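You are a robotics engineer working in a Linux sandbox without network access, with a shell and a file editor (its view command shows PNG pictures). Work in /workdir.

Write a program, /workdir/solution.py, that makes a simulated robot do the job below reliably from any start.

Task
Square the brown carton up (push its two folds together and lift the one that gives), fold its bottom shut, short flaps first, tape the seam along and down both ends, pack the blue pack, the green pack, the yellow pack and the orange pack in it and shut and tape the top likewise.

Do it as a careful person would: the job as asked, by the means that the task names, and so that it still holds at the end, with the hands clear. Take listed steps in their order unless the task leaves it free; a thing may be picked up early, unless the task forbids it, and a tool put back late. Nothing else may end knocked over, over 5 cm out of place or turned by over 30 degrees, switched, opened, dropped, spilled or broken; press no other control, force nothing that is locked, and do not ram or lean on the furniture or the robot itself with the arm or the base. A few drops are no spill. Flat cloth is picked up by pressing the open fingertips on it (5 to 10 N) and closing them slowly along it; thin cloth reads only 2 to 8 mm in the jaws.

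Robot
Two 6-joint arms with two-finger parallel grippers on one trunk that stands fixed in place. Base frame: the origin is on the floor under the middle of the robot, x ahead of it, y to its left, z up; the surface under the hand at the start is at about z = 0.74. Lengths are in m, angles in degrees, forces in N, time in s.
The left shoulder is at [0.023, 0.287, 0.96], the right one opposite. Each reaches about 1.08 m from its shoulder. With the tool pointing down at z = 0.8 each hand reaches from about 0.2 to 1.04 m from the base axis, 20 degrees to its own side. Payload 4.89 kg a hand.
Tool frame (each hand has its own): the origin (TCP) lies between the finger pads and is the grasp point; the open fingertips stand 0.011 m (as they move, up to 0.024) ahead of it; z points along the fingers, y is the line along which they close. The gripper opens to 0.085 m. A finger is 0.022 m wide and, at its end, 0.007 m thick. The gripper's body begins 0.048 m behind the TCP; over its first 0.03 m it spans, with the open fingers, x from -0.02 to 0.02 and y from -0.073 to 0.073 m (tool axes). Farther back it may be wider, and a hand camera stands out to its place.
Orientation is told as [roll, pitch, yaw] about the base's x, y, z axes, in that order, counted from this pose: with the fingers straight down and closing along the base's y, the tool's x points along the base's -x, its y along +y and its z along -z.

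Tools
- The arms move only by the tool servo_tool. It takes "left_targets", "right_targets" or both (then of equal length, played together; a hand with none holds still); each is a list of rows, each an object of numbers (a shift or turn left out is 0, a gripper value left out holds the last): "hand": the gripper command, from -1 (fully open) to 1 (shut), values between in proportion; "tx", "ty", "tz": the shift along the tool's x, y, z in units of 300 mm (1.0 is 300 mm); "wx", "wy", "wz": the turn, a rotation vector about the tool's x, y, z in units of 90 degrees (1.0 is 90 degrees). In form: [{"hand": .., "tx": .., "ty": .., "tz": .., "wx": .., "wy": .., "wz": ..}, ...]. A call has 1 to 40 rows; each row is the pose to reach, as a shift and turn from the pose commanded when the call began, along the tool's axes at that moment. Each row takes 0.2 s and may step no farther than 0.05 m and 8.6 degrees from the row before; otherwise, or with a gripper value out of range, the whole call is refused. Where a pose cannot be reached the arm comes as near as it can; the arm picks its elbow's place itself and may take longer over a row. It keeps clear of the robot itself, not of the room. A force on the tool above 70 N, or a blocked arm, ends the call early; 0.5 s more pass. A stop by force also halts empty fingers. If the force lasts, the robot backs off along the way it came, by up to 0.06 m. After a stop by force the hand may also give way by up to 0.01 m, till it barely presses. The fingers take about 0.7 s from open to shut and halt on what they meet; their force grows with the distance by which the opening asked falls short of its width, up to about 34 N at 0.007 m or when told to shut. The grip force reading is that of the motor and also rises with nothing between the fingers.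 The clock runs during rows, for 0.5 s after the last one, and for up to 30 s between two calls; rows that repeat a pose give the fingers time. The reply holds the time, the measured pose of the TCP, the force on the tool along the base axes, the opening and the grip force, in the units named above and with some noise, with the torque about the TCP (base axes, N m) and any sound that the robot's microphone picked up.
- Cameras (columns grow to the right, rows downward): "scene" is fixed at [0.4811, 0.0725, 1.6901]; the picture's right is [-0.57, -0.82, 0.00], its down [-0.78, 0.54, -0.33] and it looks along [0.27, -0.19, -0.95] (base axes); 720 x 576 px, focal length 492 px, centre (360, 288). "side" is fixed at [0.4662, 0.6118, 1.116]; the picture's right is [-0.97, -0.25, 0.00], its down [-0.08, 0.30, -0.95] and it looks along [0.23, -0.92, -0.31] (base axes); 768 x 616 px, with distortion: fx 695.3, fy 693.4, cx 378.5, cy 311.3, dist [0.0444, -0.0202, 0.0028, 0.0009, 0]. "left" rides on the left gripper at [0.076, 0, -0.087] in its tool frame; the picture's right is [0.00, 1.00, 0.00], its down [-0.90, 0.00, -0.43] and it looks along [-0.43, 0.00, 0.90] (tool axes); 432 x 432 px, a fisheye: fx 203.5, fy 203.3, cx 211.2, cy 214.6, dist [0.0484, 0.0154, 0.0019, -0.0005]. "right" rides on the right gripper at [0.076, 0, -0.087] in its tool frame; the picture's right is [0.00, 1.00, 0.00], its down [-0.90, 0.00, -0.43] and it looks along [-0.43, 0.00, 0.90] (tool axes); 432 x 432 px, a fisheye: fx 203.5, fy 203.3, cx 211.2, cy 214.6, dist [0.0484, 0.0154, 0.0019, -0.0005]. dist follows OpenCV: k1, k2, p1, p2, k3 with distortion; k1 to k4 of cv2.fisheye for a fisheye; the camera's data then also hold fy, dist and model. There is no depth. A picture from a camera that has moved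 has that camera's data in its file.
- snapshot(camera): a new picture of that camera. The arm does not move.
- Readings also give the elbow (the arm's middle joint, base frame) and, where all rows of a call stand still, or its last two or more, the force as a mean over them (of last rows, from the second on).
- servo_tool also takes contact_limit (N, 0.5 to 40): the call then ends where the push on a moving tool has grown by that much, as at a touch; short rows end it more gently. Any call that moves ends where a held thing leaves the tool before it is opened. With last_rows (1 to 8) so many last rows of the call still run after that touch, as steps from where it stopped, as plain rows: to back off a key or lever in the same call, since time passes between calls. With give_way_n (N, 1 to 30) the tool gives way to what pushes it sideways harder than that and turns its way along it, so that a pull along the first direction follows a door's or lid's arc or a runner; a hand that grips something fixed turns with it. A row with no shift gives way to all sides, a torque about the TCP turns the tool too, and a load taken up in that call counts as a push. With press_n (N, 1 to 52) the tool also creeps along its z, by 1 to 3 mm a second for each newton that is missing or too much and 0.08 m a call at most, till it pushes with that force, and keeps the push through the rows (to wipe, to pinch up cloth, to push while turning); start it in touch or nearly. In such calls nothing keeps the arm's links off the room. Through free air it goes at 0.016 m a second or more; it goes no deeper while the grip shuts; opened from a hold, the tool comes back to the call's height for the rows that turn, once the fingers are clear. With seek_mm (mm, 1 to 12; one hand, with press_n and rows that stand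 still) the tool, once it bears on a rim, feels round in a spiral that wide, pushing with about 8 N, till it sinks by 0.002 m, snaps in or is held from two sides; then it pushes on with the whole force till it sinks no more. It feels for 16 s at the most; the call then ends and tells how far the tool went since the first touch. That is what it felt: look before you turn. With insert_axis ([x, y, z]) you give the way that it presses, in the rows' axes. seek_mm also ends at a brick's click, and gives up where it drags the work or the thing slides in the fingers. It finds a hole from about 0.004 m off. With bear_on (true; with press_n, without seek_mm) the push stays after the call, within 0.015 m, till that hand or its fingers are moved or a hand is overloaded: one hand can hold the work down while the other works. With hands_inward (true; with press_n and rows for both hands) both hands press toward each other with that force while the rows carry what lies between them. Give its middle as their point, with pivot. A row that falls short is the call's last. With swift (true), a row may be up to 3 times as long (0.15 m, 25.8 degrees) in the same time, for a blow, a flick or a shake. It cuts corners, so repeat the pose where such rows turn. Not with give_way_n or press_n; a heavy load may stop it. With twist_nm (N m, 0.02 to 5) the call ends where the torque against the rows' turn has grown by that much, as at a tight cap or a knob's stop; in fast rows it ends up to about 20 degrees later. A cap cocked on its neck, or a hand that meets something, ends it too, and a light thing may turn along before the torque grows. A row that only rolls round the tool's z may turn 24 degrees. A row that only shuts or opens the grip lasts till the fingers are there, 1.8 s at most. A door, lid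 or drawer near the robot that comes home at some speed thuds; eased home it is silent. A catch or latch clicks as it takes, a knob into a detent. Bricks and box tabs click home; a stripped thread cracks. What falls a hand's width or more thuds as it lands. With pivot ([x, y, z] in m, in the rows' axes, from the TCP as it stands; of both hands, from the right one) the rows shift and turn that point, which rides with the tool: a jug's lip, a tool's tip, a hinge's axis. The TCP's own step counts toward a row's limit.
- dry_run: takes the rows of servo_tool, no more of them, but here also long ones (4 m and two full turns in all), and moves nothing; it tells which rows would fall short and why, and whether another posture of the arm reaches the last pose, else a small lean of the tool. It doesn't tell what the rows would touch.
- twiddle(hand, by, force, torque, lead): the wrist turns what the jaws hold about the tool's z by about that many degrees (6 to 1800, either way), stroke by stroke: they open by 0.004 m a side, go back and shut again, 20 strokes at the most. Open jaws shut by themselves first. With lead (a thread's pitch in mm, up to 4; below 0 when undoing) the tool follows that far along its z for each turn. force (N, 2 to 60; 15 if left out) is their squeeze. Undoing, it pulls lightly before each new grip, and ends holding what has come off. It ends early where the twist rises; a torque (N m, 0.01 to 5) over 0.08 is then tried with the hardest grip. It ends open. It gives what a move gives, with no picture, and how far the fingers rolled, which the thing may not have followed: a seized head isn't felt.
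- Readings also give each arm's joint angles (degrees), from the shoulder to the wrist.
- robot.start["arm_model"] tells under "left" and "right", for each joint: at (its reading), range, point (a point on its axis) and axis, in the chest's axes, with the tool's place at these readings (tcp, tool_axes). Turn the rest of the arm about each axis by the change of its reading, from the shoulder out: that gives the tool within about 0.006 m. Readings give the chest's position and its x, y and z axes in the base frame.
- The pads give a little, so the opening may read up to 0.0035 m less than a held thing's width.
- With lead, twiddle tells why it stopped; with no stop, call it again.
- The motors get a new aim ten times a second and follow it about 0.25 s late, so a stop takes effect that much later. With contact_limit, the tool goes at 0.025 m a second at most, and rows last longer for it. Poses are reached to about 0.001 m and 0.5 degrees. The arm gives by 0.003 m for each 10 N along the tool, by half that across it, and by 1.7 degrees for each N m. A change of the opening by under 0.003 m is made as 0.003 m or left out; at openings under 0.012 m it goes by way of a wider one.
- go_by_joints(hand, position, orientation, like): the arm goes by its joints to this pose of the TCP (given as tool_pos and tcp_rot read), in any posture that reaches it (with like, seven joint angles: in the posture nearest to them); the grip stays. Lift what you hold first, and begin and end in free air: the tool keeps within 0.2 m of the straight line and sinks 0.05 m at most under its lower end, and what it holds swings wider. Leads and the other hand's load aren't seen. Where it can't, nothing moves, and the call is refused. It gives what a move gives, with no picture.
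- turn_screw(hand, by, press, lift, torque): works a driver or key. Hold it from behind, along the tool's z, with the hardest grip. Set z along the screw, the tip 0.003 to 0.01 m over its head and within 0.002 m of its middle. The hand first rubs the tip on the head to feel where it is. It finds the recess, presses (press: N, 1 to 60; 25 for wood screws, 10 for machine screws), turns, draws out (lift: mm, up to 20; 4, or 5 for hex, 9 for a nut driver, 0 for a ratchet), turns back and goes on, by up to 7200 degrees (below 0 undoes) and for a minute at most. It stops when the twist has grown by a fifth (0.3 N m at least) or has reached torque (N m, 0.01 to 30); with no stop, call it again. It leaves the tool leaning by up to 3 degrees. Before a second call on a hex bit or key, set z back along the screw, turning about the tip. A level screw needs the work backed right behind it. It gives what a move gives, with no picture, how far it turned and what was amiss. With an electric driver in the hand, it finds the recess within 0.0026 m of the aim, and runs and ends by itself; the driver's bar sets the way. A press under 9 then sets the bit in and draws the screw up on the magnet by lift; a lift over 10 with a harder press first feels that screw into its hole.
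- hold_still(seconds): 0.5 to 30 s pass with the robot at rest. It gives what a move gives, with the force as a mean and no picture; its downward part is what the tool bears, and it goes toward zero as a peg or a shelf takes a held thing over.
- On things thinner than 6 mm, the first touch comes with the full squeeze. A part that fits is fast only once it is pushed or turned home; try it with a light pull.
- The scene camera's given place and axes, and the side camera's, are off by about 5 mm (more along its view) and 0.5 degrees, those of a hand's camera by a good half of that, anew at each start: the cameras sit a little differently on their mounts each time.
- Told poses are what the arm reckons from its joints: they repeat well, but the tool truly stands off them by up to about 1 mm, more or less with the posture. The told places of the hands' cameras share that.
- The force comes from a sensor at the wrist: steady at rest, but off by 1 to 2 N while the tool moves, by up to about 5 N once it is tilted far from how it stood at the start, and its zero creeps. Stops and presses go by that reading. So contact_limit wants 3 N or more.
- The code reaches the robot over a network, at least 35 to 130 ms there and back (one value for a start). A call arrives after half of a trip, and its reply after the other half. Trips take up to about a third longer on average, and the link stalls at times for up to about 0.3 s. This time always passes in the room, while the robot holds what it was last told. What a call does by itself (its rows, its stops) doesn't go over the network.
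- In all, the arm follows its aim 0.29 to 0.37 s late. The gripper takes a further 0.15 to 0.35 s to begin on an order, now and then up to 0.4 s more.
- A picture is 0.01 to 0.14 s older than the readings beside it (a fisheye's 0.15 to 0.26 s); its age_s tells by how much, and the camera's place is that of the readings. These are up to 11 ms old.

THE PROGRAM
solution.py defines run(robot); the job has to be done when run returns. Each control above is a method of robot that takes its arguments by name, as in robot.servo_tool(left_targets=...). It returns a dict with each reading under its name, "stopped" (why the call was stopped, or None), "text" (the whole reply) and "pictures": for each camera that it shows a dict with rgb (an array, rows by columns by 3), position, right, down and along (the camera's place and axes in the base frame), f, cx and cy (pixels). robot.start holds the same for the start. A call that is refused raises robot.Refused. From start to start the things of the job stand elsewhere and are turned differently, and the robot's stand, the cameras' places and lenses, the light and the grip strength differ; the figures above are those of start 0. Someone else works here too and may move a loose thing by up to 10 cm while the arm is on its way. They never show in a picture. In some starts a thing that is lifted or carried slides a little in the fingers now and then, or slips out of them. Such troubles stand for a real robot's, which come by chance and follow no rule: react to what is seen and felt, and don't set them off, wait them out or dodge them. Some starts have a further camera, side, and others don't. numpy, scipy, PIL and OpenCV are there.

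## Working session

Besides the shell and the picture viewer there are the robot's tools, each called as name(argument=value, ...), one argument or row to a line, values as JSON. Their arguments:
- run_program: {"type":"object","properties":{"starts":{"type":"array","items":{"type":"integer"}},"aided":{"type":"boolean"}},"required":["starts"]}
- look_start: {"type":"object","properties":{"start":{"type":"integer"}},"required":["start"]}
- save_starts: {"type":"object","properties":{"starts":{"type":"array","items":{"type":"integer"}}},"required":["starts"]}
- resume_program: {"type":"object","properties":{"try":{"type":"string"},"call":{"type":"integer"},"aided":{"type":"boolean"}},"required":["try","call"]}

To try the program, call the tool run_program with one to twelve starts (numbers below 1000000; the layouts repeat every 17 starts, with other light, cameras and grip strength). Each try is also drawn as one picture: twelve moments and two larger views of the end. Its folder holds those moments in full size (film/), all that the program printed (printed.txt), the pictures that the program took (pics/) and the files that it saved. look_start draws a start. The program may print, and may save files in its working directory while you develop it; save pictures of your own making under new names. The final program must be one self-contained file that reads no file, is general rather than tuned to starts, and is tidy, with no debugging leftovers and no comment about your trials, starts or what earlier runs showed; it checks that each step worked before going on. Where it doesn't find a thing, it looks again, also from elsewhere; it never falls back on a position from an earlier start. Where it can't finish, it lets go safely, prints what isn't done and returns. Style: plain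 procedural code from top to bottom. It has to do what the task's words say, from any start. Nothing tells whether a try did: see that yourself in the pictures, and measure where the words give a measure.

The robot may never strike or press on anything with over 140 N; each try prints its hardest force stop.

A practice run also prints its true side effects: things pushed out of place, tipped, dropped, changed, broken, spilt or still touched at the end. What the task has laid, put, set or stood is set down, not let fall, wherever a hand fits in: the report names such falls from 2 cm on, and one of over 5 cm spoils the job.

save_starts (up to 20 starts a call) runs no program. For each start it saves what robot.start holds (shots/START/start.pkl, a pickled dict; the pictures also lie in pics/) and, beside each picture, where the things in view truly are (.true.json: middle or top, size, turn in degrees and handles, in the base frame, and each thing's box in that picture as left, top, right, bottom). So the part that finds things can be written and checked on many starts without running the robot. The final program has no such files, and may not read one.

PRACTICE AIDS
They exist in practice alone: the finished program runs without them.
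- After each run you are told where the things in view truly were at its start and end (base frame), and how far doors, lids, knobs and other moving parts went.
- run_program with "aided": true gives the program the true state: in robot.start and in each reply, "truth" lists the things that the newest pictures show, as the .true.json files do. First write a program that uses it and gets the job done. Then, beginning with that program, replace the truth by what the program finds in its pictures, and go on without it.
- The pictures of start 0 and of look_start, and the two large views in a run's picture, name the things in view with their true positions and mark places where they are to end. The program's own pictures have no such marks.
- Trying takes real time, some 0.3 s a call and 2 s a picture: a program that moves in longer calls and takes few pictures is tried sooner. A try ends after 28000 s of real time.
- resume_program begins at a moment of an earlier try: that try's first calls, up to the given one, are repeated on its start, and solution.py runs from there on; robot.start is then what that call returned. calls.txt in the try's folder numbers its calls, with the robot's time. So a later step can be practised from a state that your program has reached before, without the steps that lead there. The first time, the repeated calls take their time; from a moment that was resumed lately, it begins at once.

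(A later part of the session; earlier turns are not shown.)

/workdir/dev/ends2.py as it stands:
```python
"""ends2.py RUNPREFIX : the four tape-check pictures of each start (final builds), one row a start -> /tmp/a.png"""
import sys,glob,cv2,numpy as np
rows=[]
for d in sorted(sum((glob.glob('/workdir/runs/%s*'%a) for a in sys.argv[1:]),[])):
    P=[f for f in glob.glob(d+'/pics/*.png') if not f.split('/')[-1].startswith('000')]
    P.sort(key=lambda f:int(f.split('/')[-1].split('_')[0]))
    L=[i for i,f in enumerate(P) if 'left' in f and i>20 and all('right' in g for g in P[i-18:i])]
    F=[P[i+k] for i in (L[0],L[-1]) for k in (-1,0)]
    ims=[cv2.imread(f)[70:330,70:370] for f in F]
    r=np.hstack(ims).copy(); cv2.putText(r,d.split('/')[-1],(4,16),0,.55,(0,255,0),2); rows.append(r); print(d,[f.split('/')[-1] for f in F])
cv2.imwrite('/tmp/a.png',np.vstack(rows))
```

View /workdir/runs/049_start112/film.png

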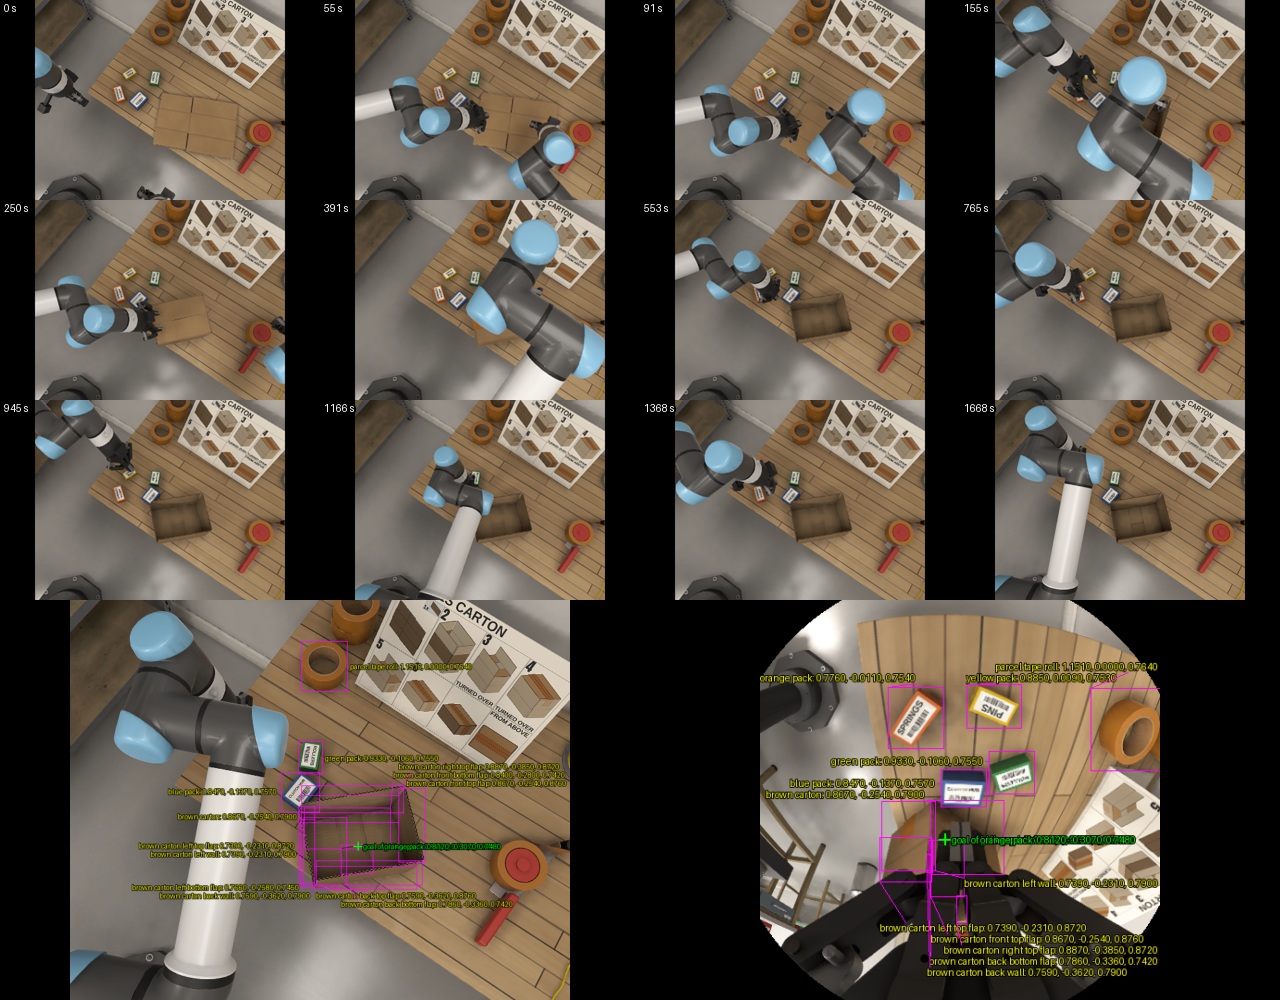

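```bash
cd /workdir; cat dev/bv.sh dev/res.py dev/res2.py; cat dev/aid2.py | head -80; cat dev/k2.py dev/k3.py
```

```text
#!/bin/bash
# real vision + logging (works aided or not); extra files may override run
cd /workdir; cat src/[1-7]_*.py dev/aid.py dev/aid3.py "$@" > solution.py; python3 -m py_compile solution.py
"""res.py RUN 'step title part' : appends a resume shim to solution.py, prints the call number"""
import sys,glob,pickle,base64
d=sorted(glob.glob('/workdir/runs/%s*'%sys.argv[1]))[0]; marks,am=pickle.load(open(d+'/marks.pkl','rb'))
t=[k for k in marks if sys.argv[2] in k][0]; n,w,bd=marks[t]
blob=base64.b64encode(pickle.dumps((w,am,bd))).decode()
open('/workdir/solution.py','a').write('''
import base64
_run, _att = run, attempt
def attempt(title, *a):
    if title == %r: DEV["go"] = True
    return _att(title, *a) if DEV.get("go") else True
def run(robot):
    w, am, link["board"] = pickle.loads(base64.b64decode(%r)); world.update(w); DEV["n"] = %d
    robot.start.update({"arm_model": am, "chest position": [0, 0, .96], "chest axes": np.eye(3)})
    link.update(robot=robot); servo(left_targets=[{"tx": 0.}], right_targets=[{"tx": 0.}]); robot.start.update({k: v for k, v in link["reply"].items() if k != "pictures"})
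    for h in HANDS: link["aim"][h] = tool_pose(h)
    _run(robot)
'''%(t,blob,n))
print(d.split('/')[-1],n)
"""res2.py RUN n : appends a shim that restores the world logged at snapshot n and calls experiment()"""
import sys,glob,pickle,base64
d=sorted(glob.glob('/workdir/runs/%s*'%sys.argv[1]))[0]; marks,am=pickle.load(open(d+'/marks.pkl','rb')); n=int(sys.argv[2])
w=[e for e in pickle.load(open(d+'/log.pkl','rb')) if e['n']<=n][-1]['world']; bd=list(marks.values())[-1][2]
blob=base64.b64encode(pickle.dumps((w,am,bd))).decode()
open('/workdir/solution.py','a').write('''
import base64
def run(robot):
    w, am, link["board"] = pickle.loads(base64.b64decode(%r)); world.update(w); DEV["n"] = %d
    robot.start.update({"arm_model": am, "chest position": [0, 0, .96], "chest axes": np.eye(3)})
    link.update(robot=robot); servo(left_targets=[{"tx": 0.}], right_targets=[{"tx": 0.}])
    for h in HANDS: link["aim"][h] = tool_pose(h)
    experiment()
'''%(blob,n))
def survey():
    if DEV["fake"] is not None: world.update(DEV["fake"]); return
    snapshot("scene"); T = DEV["seen"]
    world["carton"] = true_carton(T, "flat")
    look_at("right", np.array([world["carton"][0, 3] + .03, world["carton"][1, 3] - .3, BENCH]), .4)
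    world["gun"] = true_thing(T, "red tape gun", GUN_HEIGHT)
    world["packs"] = {n: (true_thing(T, n + " pack", s[2] / 2), s) for n, s in PACKS.items()}
    world["edge"] = EDGES[int(np.argmin([np.linalg.norm(world["packs"]["blue"][0][:2, 3] - b) for b in BLUES]))]
    say("gun", world["gun"], world["edge"])
def see_carton(state, *others):
    F = world["carton"]
    look_at("right", F[:3, 3], .38); world["state"] = state
    if DEV["fake"] is None:
        T = dict(DEV["truth"]); snapshot("scene"); T.update(DEV["truth"])
        G = true_carton(T, state); say("carton " + state, G, "err", (G - F)[:3, 3], "%.1f" % (heading_of(G) - heading_of(F)), flap_text(T)); F = G
        if state != "flat": F[2, 3] = BENCH + CENTRE_HEIGHT[state]
    world["carton"] = F
    return F
def see_gun():
    look_at("right", world["gun"][:3, 3], .3)
    if DEV["fake"] is None: world["gun"] = true_thing(DEV["truth"], "red tape gun", GUN_HEIGHT); say("gun", world["gun"])
    return world["gun"]
def gun_has_moved(gun):
    snapshot("right")
    return DEV["fake"] is None and ("red tape gun" not in DEV["truth"] or gap_between(gun, true_thing(DEV["truth"], "red tape gun", GUN_HEIGHT))[0] > .01)
def see_gun_hold():
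    snapshot("right"); hold = gun_hold()
    if DEV["fake"] is None:
        t = DEV["truth"].get("red tape gun")
        if t:
            d = place(hold, place(np.linalg.inv(tool_pose("right")), t["centre"])); print("   >> gun centre in nominal gun frame", d, t["yaw"], t["tilt"])
            hold = shifted(hold, -d * [1, 0, 0])
    return hold
def check_tape(box):
    if DEV["fake"] is None: print("   >>", [t for n, t in DEV["seen"].items() if "tape" in n and "gun" not in n and "roll" not in n])
def see_pack(name, hand=None):
    snapshot(hand or "scene")
    if DEV["fake"] is None and name + " pack" in DEV["truth"]:
        t = DEV["truth"][name + " pack"]; F = true_thing(DEV["truth"], name + " pack", PACKS[name][2] / 2); say(name, F, (F - world["packs"][name][0])[:3, 3], t["tilt"])
        world["packs"][name] = F, PACKS[name]
    return world["packs"][name]
def see_pack_hold(name, hand, hold):
    snapshot(hand)
    if DEV["fake"] is None and name + " pack" in DEV["truth"]:
        t = DEV["truth"][name + " pack"]; print("   >> pack in hand", place(hold, place(np.linalg.inv(tool_pose(hand)), t["centre"])), t["tilt"])
    return hold
def lies_in_carton(name):
    F = world["packs"][name][0]
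    if clearance(world["carton"], np.array([.1, .07, .1]), [*F[:3, 3], 0]) > 0: return False
    snapshot("scene")
    if DEV["fake"] is None:
        t = DEV["truth"].get(name + " pack"); print("   >> packed", t and (place(np.linalg.inv(world["carton"]), t["centre"]), t["yaw"], t["tilt"]))
    world["packed"][name] = PACKS[name][2]
    return True
EDGES = [0.544, 0.638, 0.56, 0.61, 0.64, 0.592, 0.602, 0.70, 0.556, 0.51, 0.70, 0.55, 0.55, 0.552, 0.58, 0.596, 0.608]
BLUES = [[0.623, 0.027], [0.76, 0.042], [0.656, 0.085], [0.682, 0.174], [0.705, 0.086], [0.934, 0.125], [0.857, -0.03], [0.805, 0.122], [0.622, 0.172], [0.625, 0.077], [0.8, -0.103], [0.629, -0.029], [0.645, -0.05], [0.626, 0.149], [0.748, 0.202], [0.779, 0.026], [0.665, 0.065]]

_attempt = attempt
def attempt(title, *a):
    if DEV["fake"] is None: DEV.setdefault("marks", {})[title] = (DEV["n"], pickle.loads(pickle.dumps(world))); pickle.dump((DEV["marks"], link["robot"].start.get("arm_model")), open("marks.pkl", "wb")); print("== %d %s" % (DEV["n"], title))
    return _attempt(title, *a)
import sys,pickle,glob,re,time; sys.path.insert(0,'/workdir/dev')
for f in ('1_base','2_look','3_see','4_carton','5_tape','6_packs'): exec(compile(open(f'/workdir/src/{f}.py').read(),f,'exec'))
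np.set_printoptions(precision=3,suppress=True,linewidth=150)
def load(run,n=None,mark=None):
    d=sorted(glob.glob('/workdir/runs/%s*'%run))[0]; s=int(d.split('start')[1])
    marks,am=pickle.load(open(d+'/marks.pkl','rb'))
    class R: start={"arm_model":am,"chest position":[0,0,.96],"chest axes":np.eye(3)}
    link['robot']=R
    if mark: w=[v for k,v in marks.items() if mark in k][0][1]
    else: w=[e for e in pickle.load(open(d+'/log.pkl','rb')) if e['n']<=n][-1]['world']
    world.update(w); link['board']=list(marks.values())[-1][2]; return d
import json
def pic(f):
    p=json.load(open(f[:-4]+'.json')); p['rgb']=cv2.imread(f)[...,::-1].copy()
    for k in ('position','right','down','along'): p[k]=np.array(p[k])
    cam=f[:-4].split('_')[-1]; return with_tints(p,cam)
"""offline packing plan over layouts, with random displacement of packs"""
exec(open('/workdir/dev/k2.py').read())
import json,collections
EDGE=[.544,.638,.56,.61,.64,.592,.602,.70,.556,.51,.70,.55,.55,.552,.58,.596,.608]
def truth(s): return pickle.load(open('/workdir/dev/layouts.pkl','rb'))[s]
def setup(s):
    class R: start=pickle.load(open('/workdir/shots/%d/start.pkl'%s,'rb'))
    link['robot']=R; T=truth(s); g=T.get('red tape gun',{'centre':[EDGE[s]+.2,-.58],'yaw':0})
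    world.update(edge=EDGE[s],gun=level_pose(*g['centre'][:2],g['yaw'],GUN_HEIGHT),packed={},state='upright',
                 packs={n:(level_pose(*T[n+' pack']['centre'][:2],T[n+' pack']['yaw'],PACKS[n][2]/2),PACKS[n]) for n in PACKS if n+' pack' in T})
    world['left']=max(p[0][1,3] for p in world['packs'].values())+.02
    world['carton']=standing_place('upright',-45); return T
if __name__=='__main__':
  rng=np.random.default_rng(int(sys.argv[2]) if len(sys.argv)>2 else 0); C=collections.Counter()
  for rep in range(int(sys.argv[1])):
   for s in range(17):
    setup(s); o=[]
    if rep:
        n=rng.choice(list(world['packs'])); f,size=world['packs'][n]; ymax=max(p[0][1,3] for p in world['packs'].values())
        for _ in range(50):
            g=shifted(f,toward(rng.uniform(0,360))*rng.uniform(.05,.1))@pose([0,0,0],turn(UP,rng.uniform(-25,25)))
            if clearance(g,np.array(size)/2,pack_balls(but=n))>0 and .04<g[0,3]-world['edge']<.42 and g[1,3]<ymax+.04 and clearance(world['carton'],OPEN_CARTON,[*g[:3,3],.04])>0: world['packs'][n]=g,size; break
    for n in list(world['packs']):
        f,size=world['packs'][n]; t=time.time(); w=direct_way(n,f,size); tag=''
        if w is None:
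            w=relay_way(n,f,size)
            if w is None:
                tag='NONE(%.2f,%.2f,h%.0f)'%(f[0,3]-world['edge'],f[1,3],heading_of(f)); C['none']+=1
                for k in range(3):
                    h,on,sl=slide_way(n,f,size); tag+=' slide %s %s room %.3f'%(h[0],sl[:2].round(2),min(arm_clearance(h,n,on),arm_clearance(h,n,shifted(on,sl)))); f=shifted(f,sl)
                    w=direct_way(n,f,size) or relay_way(n,f,size)
                    if w: break
                else: tag+=' FAIL'; C['fail']+=1
            else: tag='%s%d>(%.2f,%.2f)'%(w[0][0],w[2],w[3][0,3]-world['edge'],w[3][1,3]-world['carton'][1,3]); C['relay']+=1; w=direct_way(n,w[3],size)
        else: C['direct']+=1
        o.append(n[0]+':'+tag+(w[0][0].upper() if w else '')+('[%.0fs]'%(time.time()-t) if time.time()-t>2 else ''))
        world['packed'][n]=(place_in_carton(size,1),size); del world['packs'][n]
    if not rep or 'NONE' in ' '.join(o) or '[' in ' '.join(o): print(s,world['carton'][:2,3],' '.join(o))
  print(C)
```

```bash
cd /workdir && cat dev/aid.py dev/aid3.py | cut -c1-220; ls runs/049_start112/pics | grep png | tr '\n' ' ' | cut -c 700-2200; ls runs/049_start112/film
```

```text
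# ---------------------------------------------------------------- DEV: truth in place of vision
import pickle, sys
np.set_printoptions(precision=4, suppress=True, linewidth=170)
DEV = {"n": 0, "log": [], "truth": {}, "fake": None, "seen": {}}
_servo = servo
LOG = open("moves.txt", "w"); _print = print
def print(*a, file=None, **k):
    _print(*a, file=LOG, flush=True)
    if file is None: _print(*a)
def where():
    f = sys._getframe(2); out = []
    while f:
        if f.f_code.co_name not in ("move", "servo", "run", "<module>", "<dictcomp>") and f.f_code.co_filename == where.__code__.co_filename: out.append("%s:%d" % (f.f_code.co_name, f.f_lineno))
        f = f.f_back
    return " ".join(out[:3])
def servo(**a):
    r = _servo(**a); DEV["n"] += 1
    if DEV["fake"] is None:
        odd = [l[:150] for l in r["text"].split("\n") if l.startswith("heard") or "out of reach" in l]
        if True:
            print(file=LOG, flush=True, *["%d t%.0f %s |" % (DEV["n"], r["time"], where())], *["%s %s F%s g%.4f" % (h[0], r[h + "_tool_pos"], r[h + "_wrist_force"], r[h + "_finger_gap"]) for h in HANDS], *[(r["stopped"] 
    return r
def snapshot(camera):
    r = link["robot"].snapshot(camera=camera); p = r["pictures"][camera]; DEV["n"] += 1; t = r.get("truth") or []
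    if isinstance(t, dict): t = t.get("things", t)
    DEV["truth"] = {x["name"]: x for x in t}; DEV["seen"].update(DEV["truth"])
    if DEV["fake"] is None:
        DEV["log"].append(dict(n=DEV["n"], cam=camera, where=where(), truth=DEV["truth"], world=pickle.loads(pickle.dumps(world)), tool={h: tool_pose(h) for h in HANDS}, gap={h: float(reading(h, "finger_gap")) for h in H
        pickle.dump(DEV["log"], open("log.pkl", "wb"))
    return p
def true_carton(T, state):
    if state == "flat":
        if "brown carton" in T: t = T["brown carton"]; return level_pose(*t["centre"][:2], t["yaw"]) @ pose([.075, 0, 0], np.eye(3))
        t = T["brown carton inside"]; return level_pose(*t["top"][:2], t["yaw"]) @ pose([.075, .042, 0], np.eye(3))
    A = []; B = []
    for e, s in (("bottom", -1), ("top", 1)):
        for n, p in (("front", [0, s * .048, -.0768]), ("back", [0, s * .048, .0768]), ("left", [-.1068, s * .0435, 0]), ("right", [.1068, s * .0435, 0])):
            t = T.get(f"brown carton {n} {e} flap")
            if t: A.append(p); B.append(t["pivot"])
    for n, p in (("", [0, 0, -.0768]), (" back wall", [0, 0, .0768]), (" left wall", [-.1068, 0, 0]), (" right wall", [.1068, 0, 0])):
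        t = T.get("brown carton" + n)
        if t: A.append(p); B.append(t["centre"])
    A = np.array(A); B = np.array(B); R = Rotation.align_vectors(B - B.mean(0), A - A.mean(0))[0].as_matrix()
    c = B.mean(0) - R @ A.mean(0)
    F = level_pose(c[0], c[1], heading_of(R), c[2] - BENCH)
    return F
def flap_text(T):
    return {n.replace("brown carton ", "").replace(" flap", "").replace(" bottom", "B").replace(" top", "T"): t["now"] for n, t in T.items() if "now" in t and abs(t["now"]) > .9 and n[-9:] not in ("back wall", "left wall
def true_thing(T, name, height):
    t = T[name]; return level_pose(*t["centre"][:2], t["yaw"], height)
def say(tag, F, *more):
    if DEV["fake"] is None: print("   >>", tag, F[:3, 3], "%.1f" % heading_of(F), *more)

# ---------------------------------------------------------------- DEV: real vision, logged against the truth
def snapshot(camera, raw=snapshot):
    return with_tints(raw(camera), camera)
def mm(F, G, mod=360): return "%.1f %.1f h%.1f" % (*((F - G)[:2, 3] * 1000), (heading_of(F) - heading_of(G) + mod / 2) % mod - mod / 2)
def note(*a): print("   >>", DEV["n"], *a, file=LOG)
def find_carton(picture, state, guess, reach, swing, raw=find_carton):
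    s, F = raw(picture, state, guess, reach, swing); e = ""
    try: e = mm(F, true_carton(DEV["truth"], state))
    except Exception: pass
    note("carton", state, "%.2f" % s, F[:2, 3], "%.1f" % heading_of(F), "| moved", mm(F, guess), "| err", e, "slots %.2f" % slots_shown(picture, F) if state == "flat" else "", flap_text(DEV["truth"]))
    return s, F
def find_gun(picture, raw=find_gun):
    F = raw(picture); note("gun", None if F is None else (F[:2, 3], round(heading_of(F))), mm(F, true_thing(DEV["truth"], "red tape gun", 0)) if F is not None and "red tape gun" in DEV["truth"] else "")
    return F
def find_pack(picture, name, raw=find_pack):
    s, F, size = raw(picture, name); t = DEV["truth"].get(name + " pack")
    note(name, "%.2f" % s, "" if F is None else F[:3, 3], "" if size in (None, PACKS[name]) else size, t and F is not None and mm(F, true_thing(DEV["truth"], name + " pack", 0), 180), t and (t["centre"], t["tilt"]))
    return s, F, size
def see_handle(raw=see_handle):
    q = raw(); t = DEV["truth"].get("red tape gun")
    r = None
    try:
        G = tool_pose("right") @ np.linalg.inv(gun_hold()); c = np.array(t["centre"]); h = np.array(t["handles"][0]); a = unit(G[:3, :3] @ DEV.get("hd", np.array([-.0935, -.016, 0]))); b = unit(h - c)
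        G = pose(c, Rotation.from_rotvec(np.cross(a, b)).as_matrix() @ G[:3, :3]); B = np.linalg.inv(world["carton"]); r = "roller %s" % (place(B, place(G, ROLLER)) * 1000).round(0)
    except Exception: pass
    note("handle", q.round(1), t and ((place(gun_hold(), place(np.linalg.inv(tool_pose("right")), t["centre"])) * 1000).round(1), t["tilt"]), r)
    return q
def tape_shown(picture, box, a, b, raw=tape_shown):
    v = raw(picture, box, a, b); note("tape", v); return v
_attempt = attempt
def attempt(title, *a):
    DEV.setdefault("marks", {})[title] = (DEV["n"], pickle.loads(pickle.dumps(world)), dict(link["board"])); pickle.dump((DEV["marks"], link["robot"].start.get("arm_model")), open("marks.pkl", "wb")); print("== %d %s" % 
    return _attempt(title, *a)
right.png 286_left.png 306_left.png 307_left.png 322_right.png 326_left.png 328_left.png 342_right.png 345_left.png 347_left.png 362_right.png 365_left.png 367_left.png 385_right.png 389_left.png 391_left.png 405_right.png 409_left.png 411_left.png 414_left.png 437_right.png 440_left.png 442_left.png 457_right.png 460_left.png 462_left.png 484_right.png 487_left.png 489_left.png 506_right.png 509_left.png 511_left.png 527_right.png 530_left.png 532_left.png 535_left.png 551_right.png 554_left.png 556_left.png 578_right.png 581_left.png 583_left.png 598_right.png 601_left.png 603_left.png 626_right.png 629_left.png 631_left.png 644_right.png 647_left.png 649_left.png 653_left.png 665_right.png 668_left.png 670_left.png 687_right.png 690_left.png 692_left.png 714_right.png 718_left.png 720_left.png 736_right.png 739_left.png 741_left.png 758_right.png 761_left.png 763_left.png 766_left.png 
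00_0s.png
01_55s.png
02_91s.png
03_155s.png
04_250s.png
05_391s.png
06_553s.png
07_765s.png
08_945s.png
09_1166s.png
10_1368s.png
11_1668s.png
```

View /workdir/runs/049_start115/film.png

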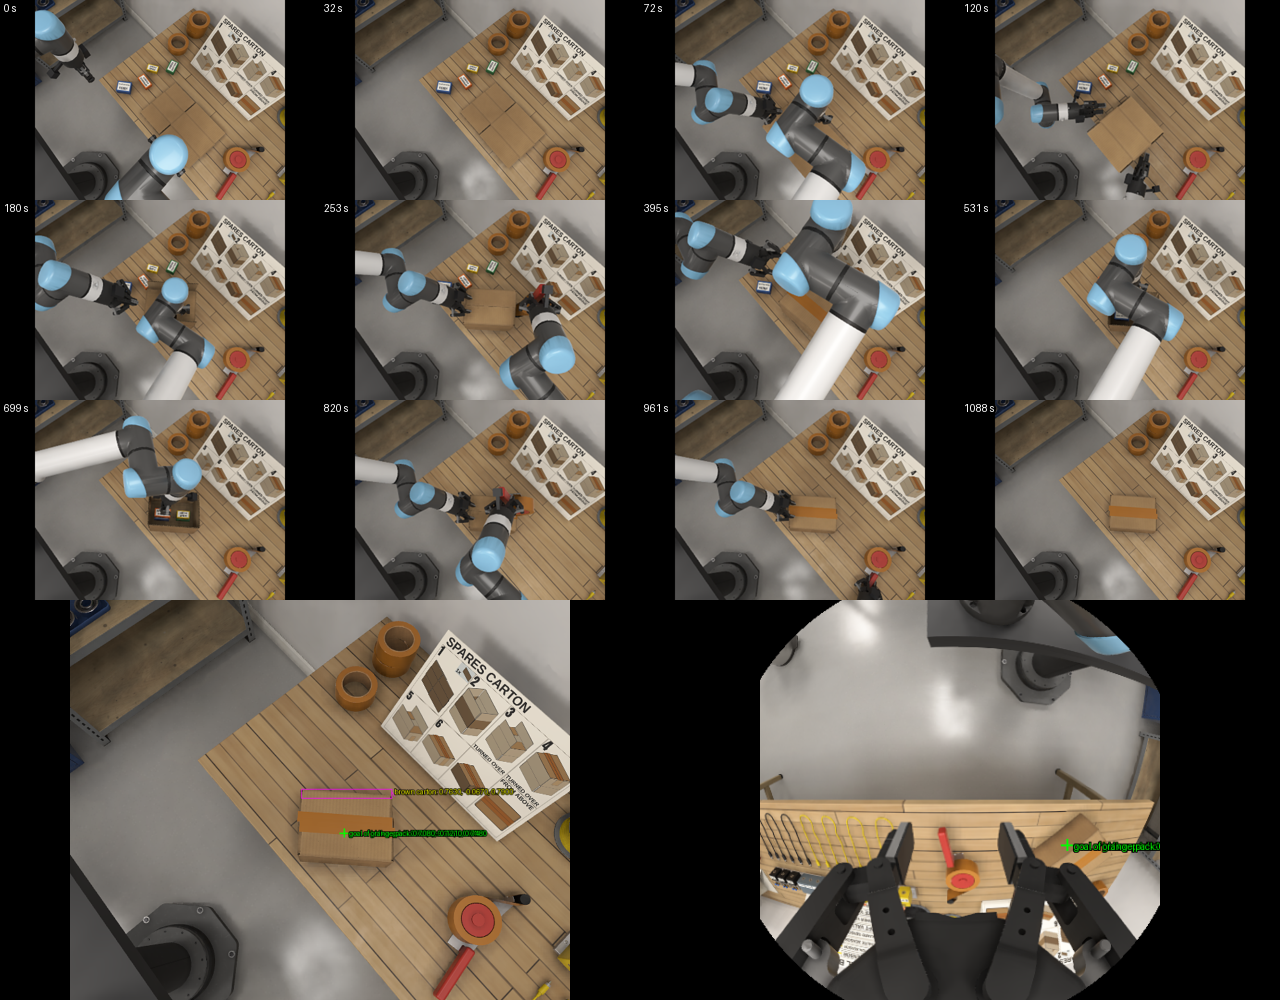

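```bash
cd /workdir && cp solution.py /workdir/dev/final_049.py && bash dev/bv.sh && cat dev/mv.py
```

```text
import sys,re
# mv.py run from to [skip-regex]
import glob
d=sorted(glob.glob('/workdir/runs/%s*'%sys.argv[1]))[0]; a,b=int(sys.argv[2]),int(sys.argv[3]); skip=sys.argv[4] if len(sys.argv)>4 else r'grip:|rise:|travel:'
n=0; prev={}
for l in open(d+'/moves.txt'):
    m=re.match(r'(\d+) t(\d+) (.*?) \| l (\[.*?\]) F(\[.*?\]) g(\S+) r (\[.*?\]) F(\[.*?\]) g(\S+)(.*)',l)
    if m:
        n=int(m[1]); o=[]
        for h,(p,F,g) in(('l',m.group(4,5,6)),('r',m.group(7,8,9))):
            p=eval(p);F=eval(F)
            if h not in prev or max(abs(x-y) for x,y in zip(p,prev[h][0]))>.0006 or max(abs(x-y) for x,y in zip(F,prev[h][1]))>1.2: o.append('%s %d,%d,%d F%.0f,%.0f,%.0f'%(h,*[round(x*1000) for x in p],*F))
            prev[h]=p,F
        if a<=n<=b and (not re.search(skip,m[3]) or m[10].strip()): print(n,(re.sub(r':\d+','',m[3]).split()+['-'])[0],*o,m[10].strip().replace('heard: ','').replace('stopped in ','')[:70])
    elif a<=n<=b: print(re.sub(r'(?<![0-9])0\.','.',l.rstrip()[:200]))
```

run_program(
  starts=[112,115,108],
  aided=true,
)

```text
start 112: the program ran to its end; ended at 1475 s after 675 calls; force stops 0; side effects: none; picture: runs/050_start112/film.png
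truly, at the start (base frame, m): brown carton middle [0.827, -0.314, 0.742], turned -66.0 degrees; blue pack middle [0.8, -0.103, 0.757], turned -9.0 degrees; brown carton inside top [0.788, -0.331, 0.818], turned -66.0 degrees; green pack middle [0.933, -0.106, 0.755], turned -156.0 degrees; yellow pack middle [0.885, 0.009, 0.753], turned 160.0 degrees; orange pack middle [0.776, -0.011, 0.754], turned 52.0 degrees; brown carton left bottom flap middle [0.739, -0.32, 0.748], turned to 0.0 degrees (shut 90.0, open 0.0); brown carton front bottom flap middle [0.748, -0.349, 0.742], turned to 0.0 degrees (shut 90.0, open 0.0); brown carton back bottom flap middle [0.808, -0.486, 0.751], turned to 0.0 degrees (shut 90.0, open 0.0); brown carton left wall middle [0.814, -0.286, 0.748], turned to 2.0 degrees (shut 90.0, open 0.0); brown carton right bottom flap middle [0.824, -0.512, 0.744], turned to -0.0 degrees (shut 90.0, open 0.0); brown carton back wall middle [0.887, -0.451, 0.751], turned to 178.0 degrees (shut 90.0, open 0.0)
truly, at the end (base frame, m): brown carton middle [0.868, -0.255, 0.79], turned -46.0 degrees; blue pack middle [0.781, -0.272, 0.764], turned 133.0 degrees; brown carton inside top [0.813, -0.308, 0.748], turned -46.0 degrees; green pack middle [0.85, -0.345, 0.762], turned 133.0 degrees; yellow pack middle [0.848, -0.346, 0.79], turned 133.0 degrees; orange pack middle [0.781, -0.273, 0.795], turned -47.0 degrees
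truly, parts that move: brown carton left bottom flap turns from 90 (shut) to 0 (open) degrees: 0 at the start, 0 to 94.1 on the way, 89.7 at the end; brown carton front bottom flap turns from 90 (shut) to 0 (open) degrees: 0 at the start, 0 to 90.3 on the way, 90 at the end; brown carton back bottom flap turns from 90 (shut) to 0 (open) degrees: 0 at the start, 0 to 90.5 on the way, 90 at the end; brown carton left wall turns from 90 (shut) to 0 (open) degrees: 2 at the start, 2 to 135.1 on the way, 88.4 at the end; brown carton right bottom flap turns from 90 (shut) to 0 (open) degrees: -0 at the start, -0 to 95.9 on the way, 89.7 at the end; brown carton back wall turns from 90 (shut) to 0 (open) degrees: 178 at the start, 45 to 178 on the way, 91.6 at the end; brown carton left top flap turns from 90 (shut) to 0 (open) degrees: 0 at the start, 0 to 93.4 on the way, 89.7 at the end; brown carton front top flap turns from 90 (shut) to 0 (open) degrees: 0 at the start, 0 to 90.5 on the way, 89.9 at the end
Trying to pack the green pack: the green pack has slipped out of the fingers.
Trying to pack the yellow pack: the yellow pack has slipped out of the fingers.
Trying to shut and tape its top: the tape does not follow the roller.
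Trying to shut and tape its top: the tape does not follow the roller.
Trying to shut and tape its top: the tape does not follow the roller.
Trying to shut and tape its top: the tape does not follow the roller.
Trying to shut and tape its top: the tape does not follow the roller.
Trying to shut and tape its top: the tape gun has slipped out of the fingers.
Not done: shut and tape its top; put the tape gun back.

start 115: the program ran to its end; ended at 1074 s after 480 calls; force stops 0; side effects: none; picture: runs/050_start115/film.png
truly, at the start (base frame, m): brown carton middle [0.726, -0.105, 0.742], turned -90.0 degrees; blue pack middle [0.626, 0.149, 0.757], turned -49.0 degrees; brown carton inside top [0.684, -0.105, 0.818], turned -90.0 degrees; green pack middle [0.889, 0.072, 0.755], turned -158.0 degrees; yellow pack middle [0.805, 0.134, 0.753], turned 123.0 degrees; orange pack middle [0.726, 0.104, 0.754], turned 85.0 degrees; brown carton back bottom flap middle [0.64, -0.255, 0.751], turned to 0.0 degrees (shut 90.0, open 0.0); brown carton right bottom flap middle [0.644, -0.285, 0.744], turned to -0.0 degrees (shut 90.0, open 0.0); brown carton back wall middle [0.726, -0.255, 0.751], turned to 178.0 degrees (shut 90.0, open 0.0); brown carton front bottom flap middle [0.64, -0.105, 0.742], turned to 0.0 degrees (shut 90.0, open 0.0); brown carton left bottom flap middle [0.644, -0.075, 0.748], turned to 0.0 degrees (shut 90.0, open 0.0); brown carton left wall middle [0.726, -0.075, 0.748], turned to 2.0 degrees (shut 90.0, open 0.0); brown carton back top flap middle [0.812, -0.255, 0.751], turned to 0.0 degrees (shut 90.0, open 0.0); brown carton front top flap middle [0.812, -0.105, 0.742], turned to 0.0 degrees (shut 90.0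, open 0.0); brown carton left top flap middle [0.808, -0.075, 0.748], turned to 0.0 degrees (shut 90.0, open 0.0); red tape gun middle [0.76, -0.486, 0.769], turned 10.0 degrees
truly, at the end (base frame, m): brown carton middle [0.763, -0.068, 0.79], turned -45.0 degrees; blue pack middle [0.676, -0.087, 0.764], turned 136.0 degrees; brown carton inside top [0.709, -0.122, 0.748], turned -45.0 degrees; green pack middle [0.751, -0.159, 0.762], turned -45.0 degrees; yellow pack middle [0.748, -0.157, 0.79], turned 134.0 degrees; orange pack middle [0.678, -0.086, 0.795], turned -45.0 degrees
truly, parts that move: brown carton back bottom flap turns from 90 (shut) to 0 (open) degrees: 0 at the start, 0 to 90.4 on the way, 90 at the end; brown carton right bottom flap turns from 90 (shut) to 0 (open) degrees: -0 at the start, -0 to 95.1 on the way, 89.7 at the end; brown carton back wall turns from 90 (shut) to 0 (open) degrees: 178 at the start, 45 to 178 on the way, 92.2 at the end; brown carton front bottom flap turns from 90 (shut) to 0 (open) degrees: 0 at the start, 0 to 90.3 on the way, 90 at the end; brown carton left bottom flap turns from 90 (shut) to 0 (open) degrees: 0 at the start, 0 to 94 on the way, 89.7 at the end; brown carton left wall turns from 90 (shut) to 0 (open) degrees: 2 at the start, 2 to 135.1 on the way, 87.8 at the end; brown carton back top flap turns from 90 (shut) to 0 (open) degrees: 0 at the start, -1.2 to 90.3 on the way, 90.1 at the end; brown carton front top flap turns from 90 (shut) to 0 (open) degrees: 0 at the start, 0 to 90.4 on the way, 90.2 at the end
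Trying to pack the green pack: the green pack is not between the fingers.
The carton is packed, shut and taped.

start 108: the program ran to its end; ended at 930 s after 429 calls; force stops 0; side effects: none; picture: runs/050_start108/film.png
truly, at the start (base frame, m): brown carton middle [0.837, -0.238, 0.742], turned -132.0 degrees; blue pack middle [0.857, -0.03, 0.757], turned 163.0 degrees; brown carton inside top [0.806, -0.21, 0.818], turned -132.0 degrees; green pack middle [0.805, 0.066, 0.755], turned 44.0 degrees; yellow pack middle [0.918, 0.086, 0.753], turned 163.0 degrees; orange pack middle [0.661, 0.107, 0.754], turned 87.0 degrees; brown carton right bottom flap middle [0.655, -0.315, 0.744], turned to -0.0 degrees (shut 90.0, open 0.0); brown carton back bottom flap middle [0.672, -0.291, 0.751], turned to 0.0 degrees (shut 90.0, open 0.0); brown carton back wall middle [0.736, -0.349, 0.751], turned to 178.0 degrees (shut 90.0, open 0.0); brown carton back top flap middle [0.799, -0.407, 0.751], turned to 0.0 degrees (shut 90.0, open 0.0); brown carton front bottom flap middle [0.773, -0.18, 0.742], turned to 0.0 degrees (shut 90.0, open 0.0); brown carton left bottom flap middle [0.796, -0.16, 0.748], turned to 0.0 degrees (shut 90.0, open 0.0); brown carton left wall middle [0.857, -0.216, 0.748], turned to 2.0 degrees (shut 90.0, open 0.0)
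truly, at the end (base frame, m): brown carton middle [0.766, -0.073, 0.79], turned -40.0 degrees; blue pack middle [0.687, -0.097, 0.764], turned -40.0 degrees; brown carton inside top [0.717, -0.132, 0.748], turned -40.0 degrees; green pack middle [0.761, -0.159, 0.762], turned 140.0 degrees; yellow pack middle [0.764, -0.162, 0.79], turned 140.0 degrees; orange pack middle [0.687, -0.096, 0.795], turned -40.0 degrees
truly, parts that move: brown carton right bottom flap turns from 90 (shut) to 0 (open) degrees: -0 at the start, -0 to 95.9 on the way, 89.7 at the end; brown carton back bottom flap turns from 90 (shut) to 0 (open) degrees: 0 at the start, 0 to 90.4 on the way, 90 at the end; brown carton back wall turns from 90 (shut) to 0 (open) degrees: 178 at the start, 45 to 178 on the way, 92.1 at the end; brown carton back top flap turns from 90 (shut) to 0 (open) degrees: 0 at the start, -0.6 to 90.3 on the way, 90 at the end; brown carton front bottom flap turns from 90 (shut) to 0 (open) degrees: 0 at the start, 0 to 90.3 on the way, 90 at the end; brown carton left bottom flap turns from 90 (shut) to 0 (open) degrees: 0 at the start, 0 to 94 on the way, 89.7 at the end; brown carton left wall turns from 90 (shut) to 0 (open) degrees: 2 at the start, 2 to 135.1 on the way, 87.9 at the end; brown carton front top flap turns from 90 (shut) to 0 (open) degrees: 0 at the start, -1.7 to 90.4 on the way, 90.2 at the end
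The carton is packed, shut and taped.
```

```bash
cd /workdir && grep -n -E "^==|^Trying" runs/050_start112/moves.txt
```

```text
1:== 0 draw the hands back
7:== 5 find the things on the bench
29:== 21 square the carton up
72:== 63 stand it bottom up
86:== 74 shut and tape its bottom
193:== 179 put the tape gun back
213:== 195 lay it on its side
239:== 215 stand it upright
253:== 226 set it ready for packing
264:== 236 pack the blue pack
297:== 259 pack the green pack
312:Trying to pack the green pack: the green pack has slipped out of the fingers.
344:== 294 pack the yellow pack
357:Trying to pack the yellow pack: the yellow pack has slipped out of the fingers.
386:== 329 pack the orange pack
410:== 352 shut and tape its top
467:Trying to shut and tape its top: the tape does not follow the roller.
533:Trying to shut and tape its top: the tape does not follow the roller.
596:Trying to shut and tape its top: the tape does not follow the roller.
662:Trying to shut and tape its top: the tape does not follow the roller.
726:Trying to shut and tape its top: the tape does not follow the roller.
733:Trying to shut and tape its top: the tape gun has slipped out of the fingers.
734:== 669 take the hands clear
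```

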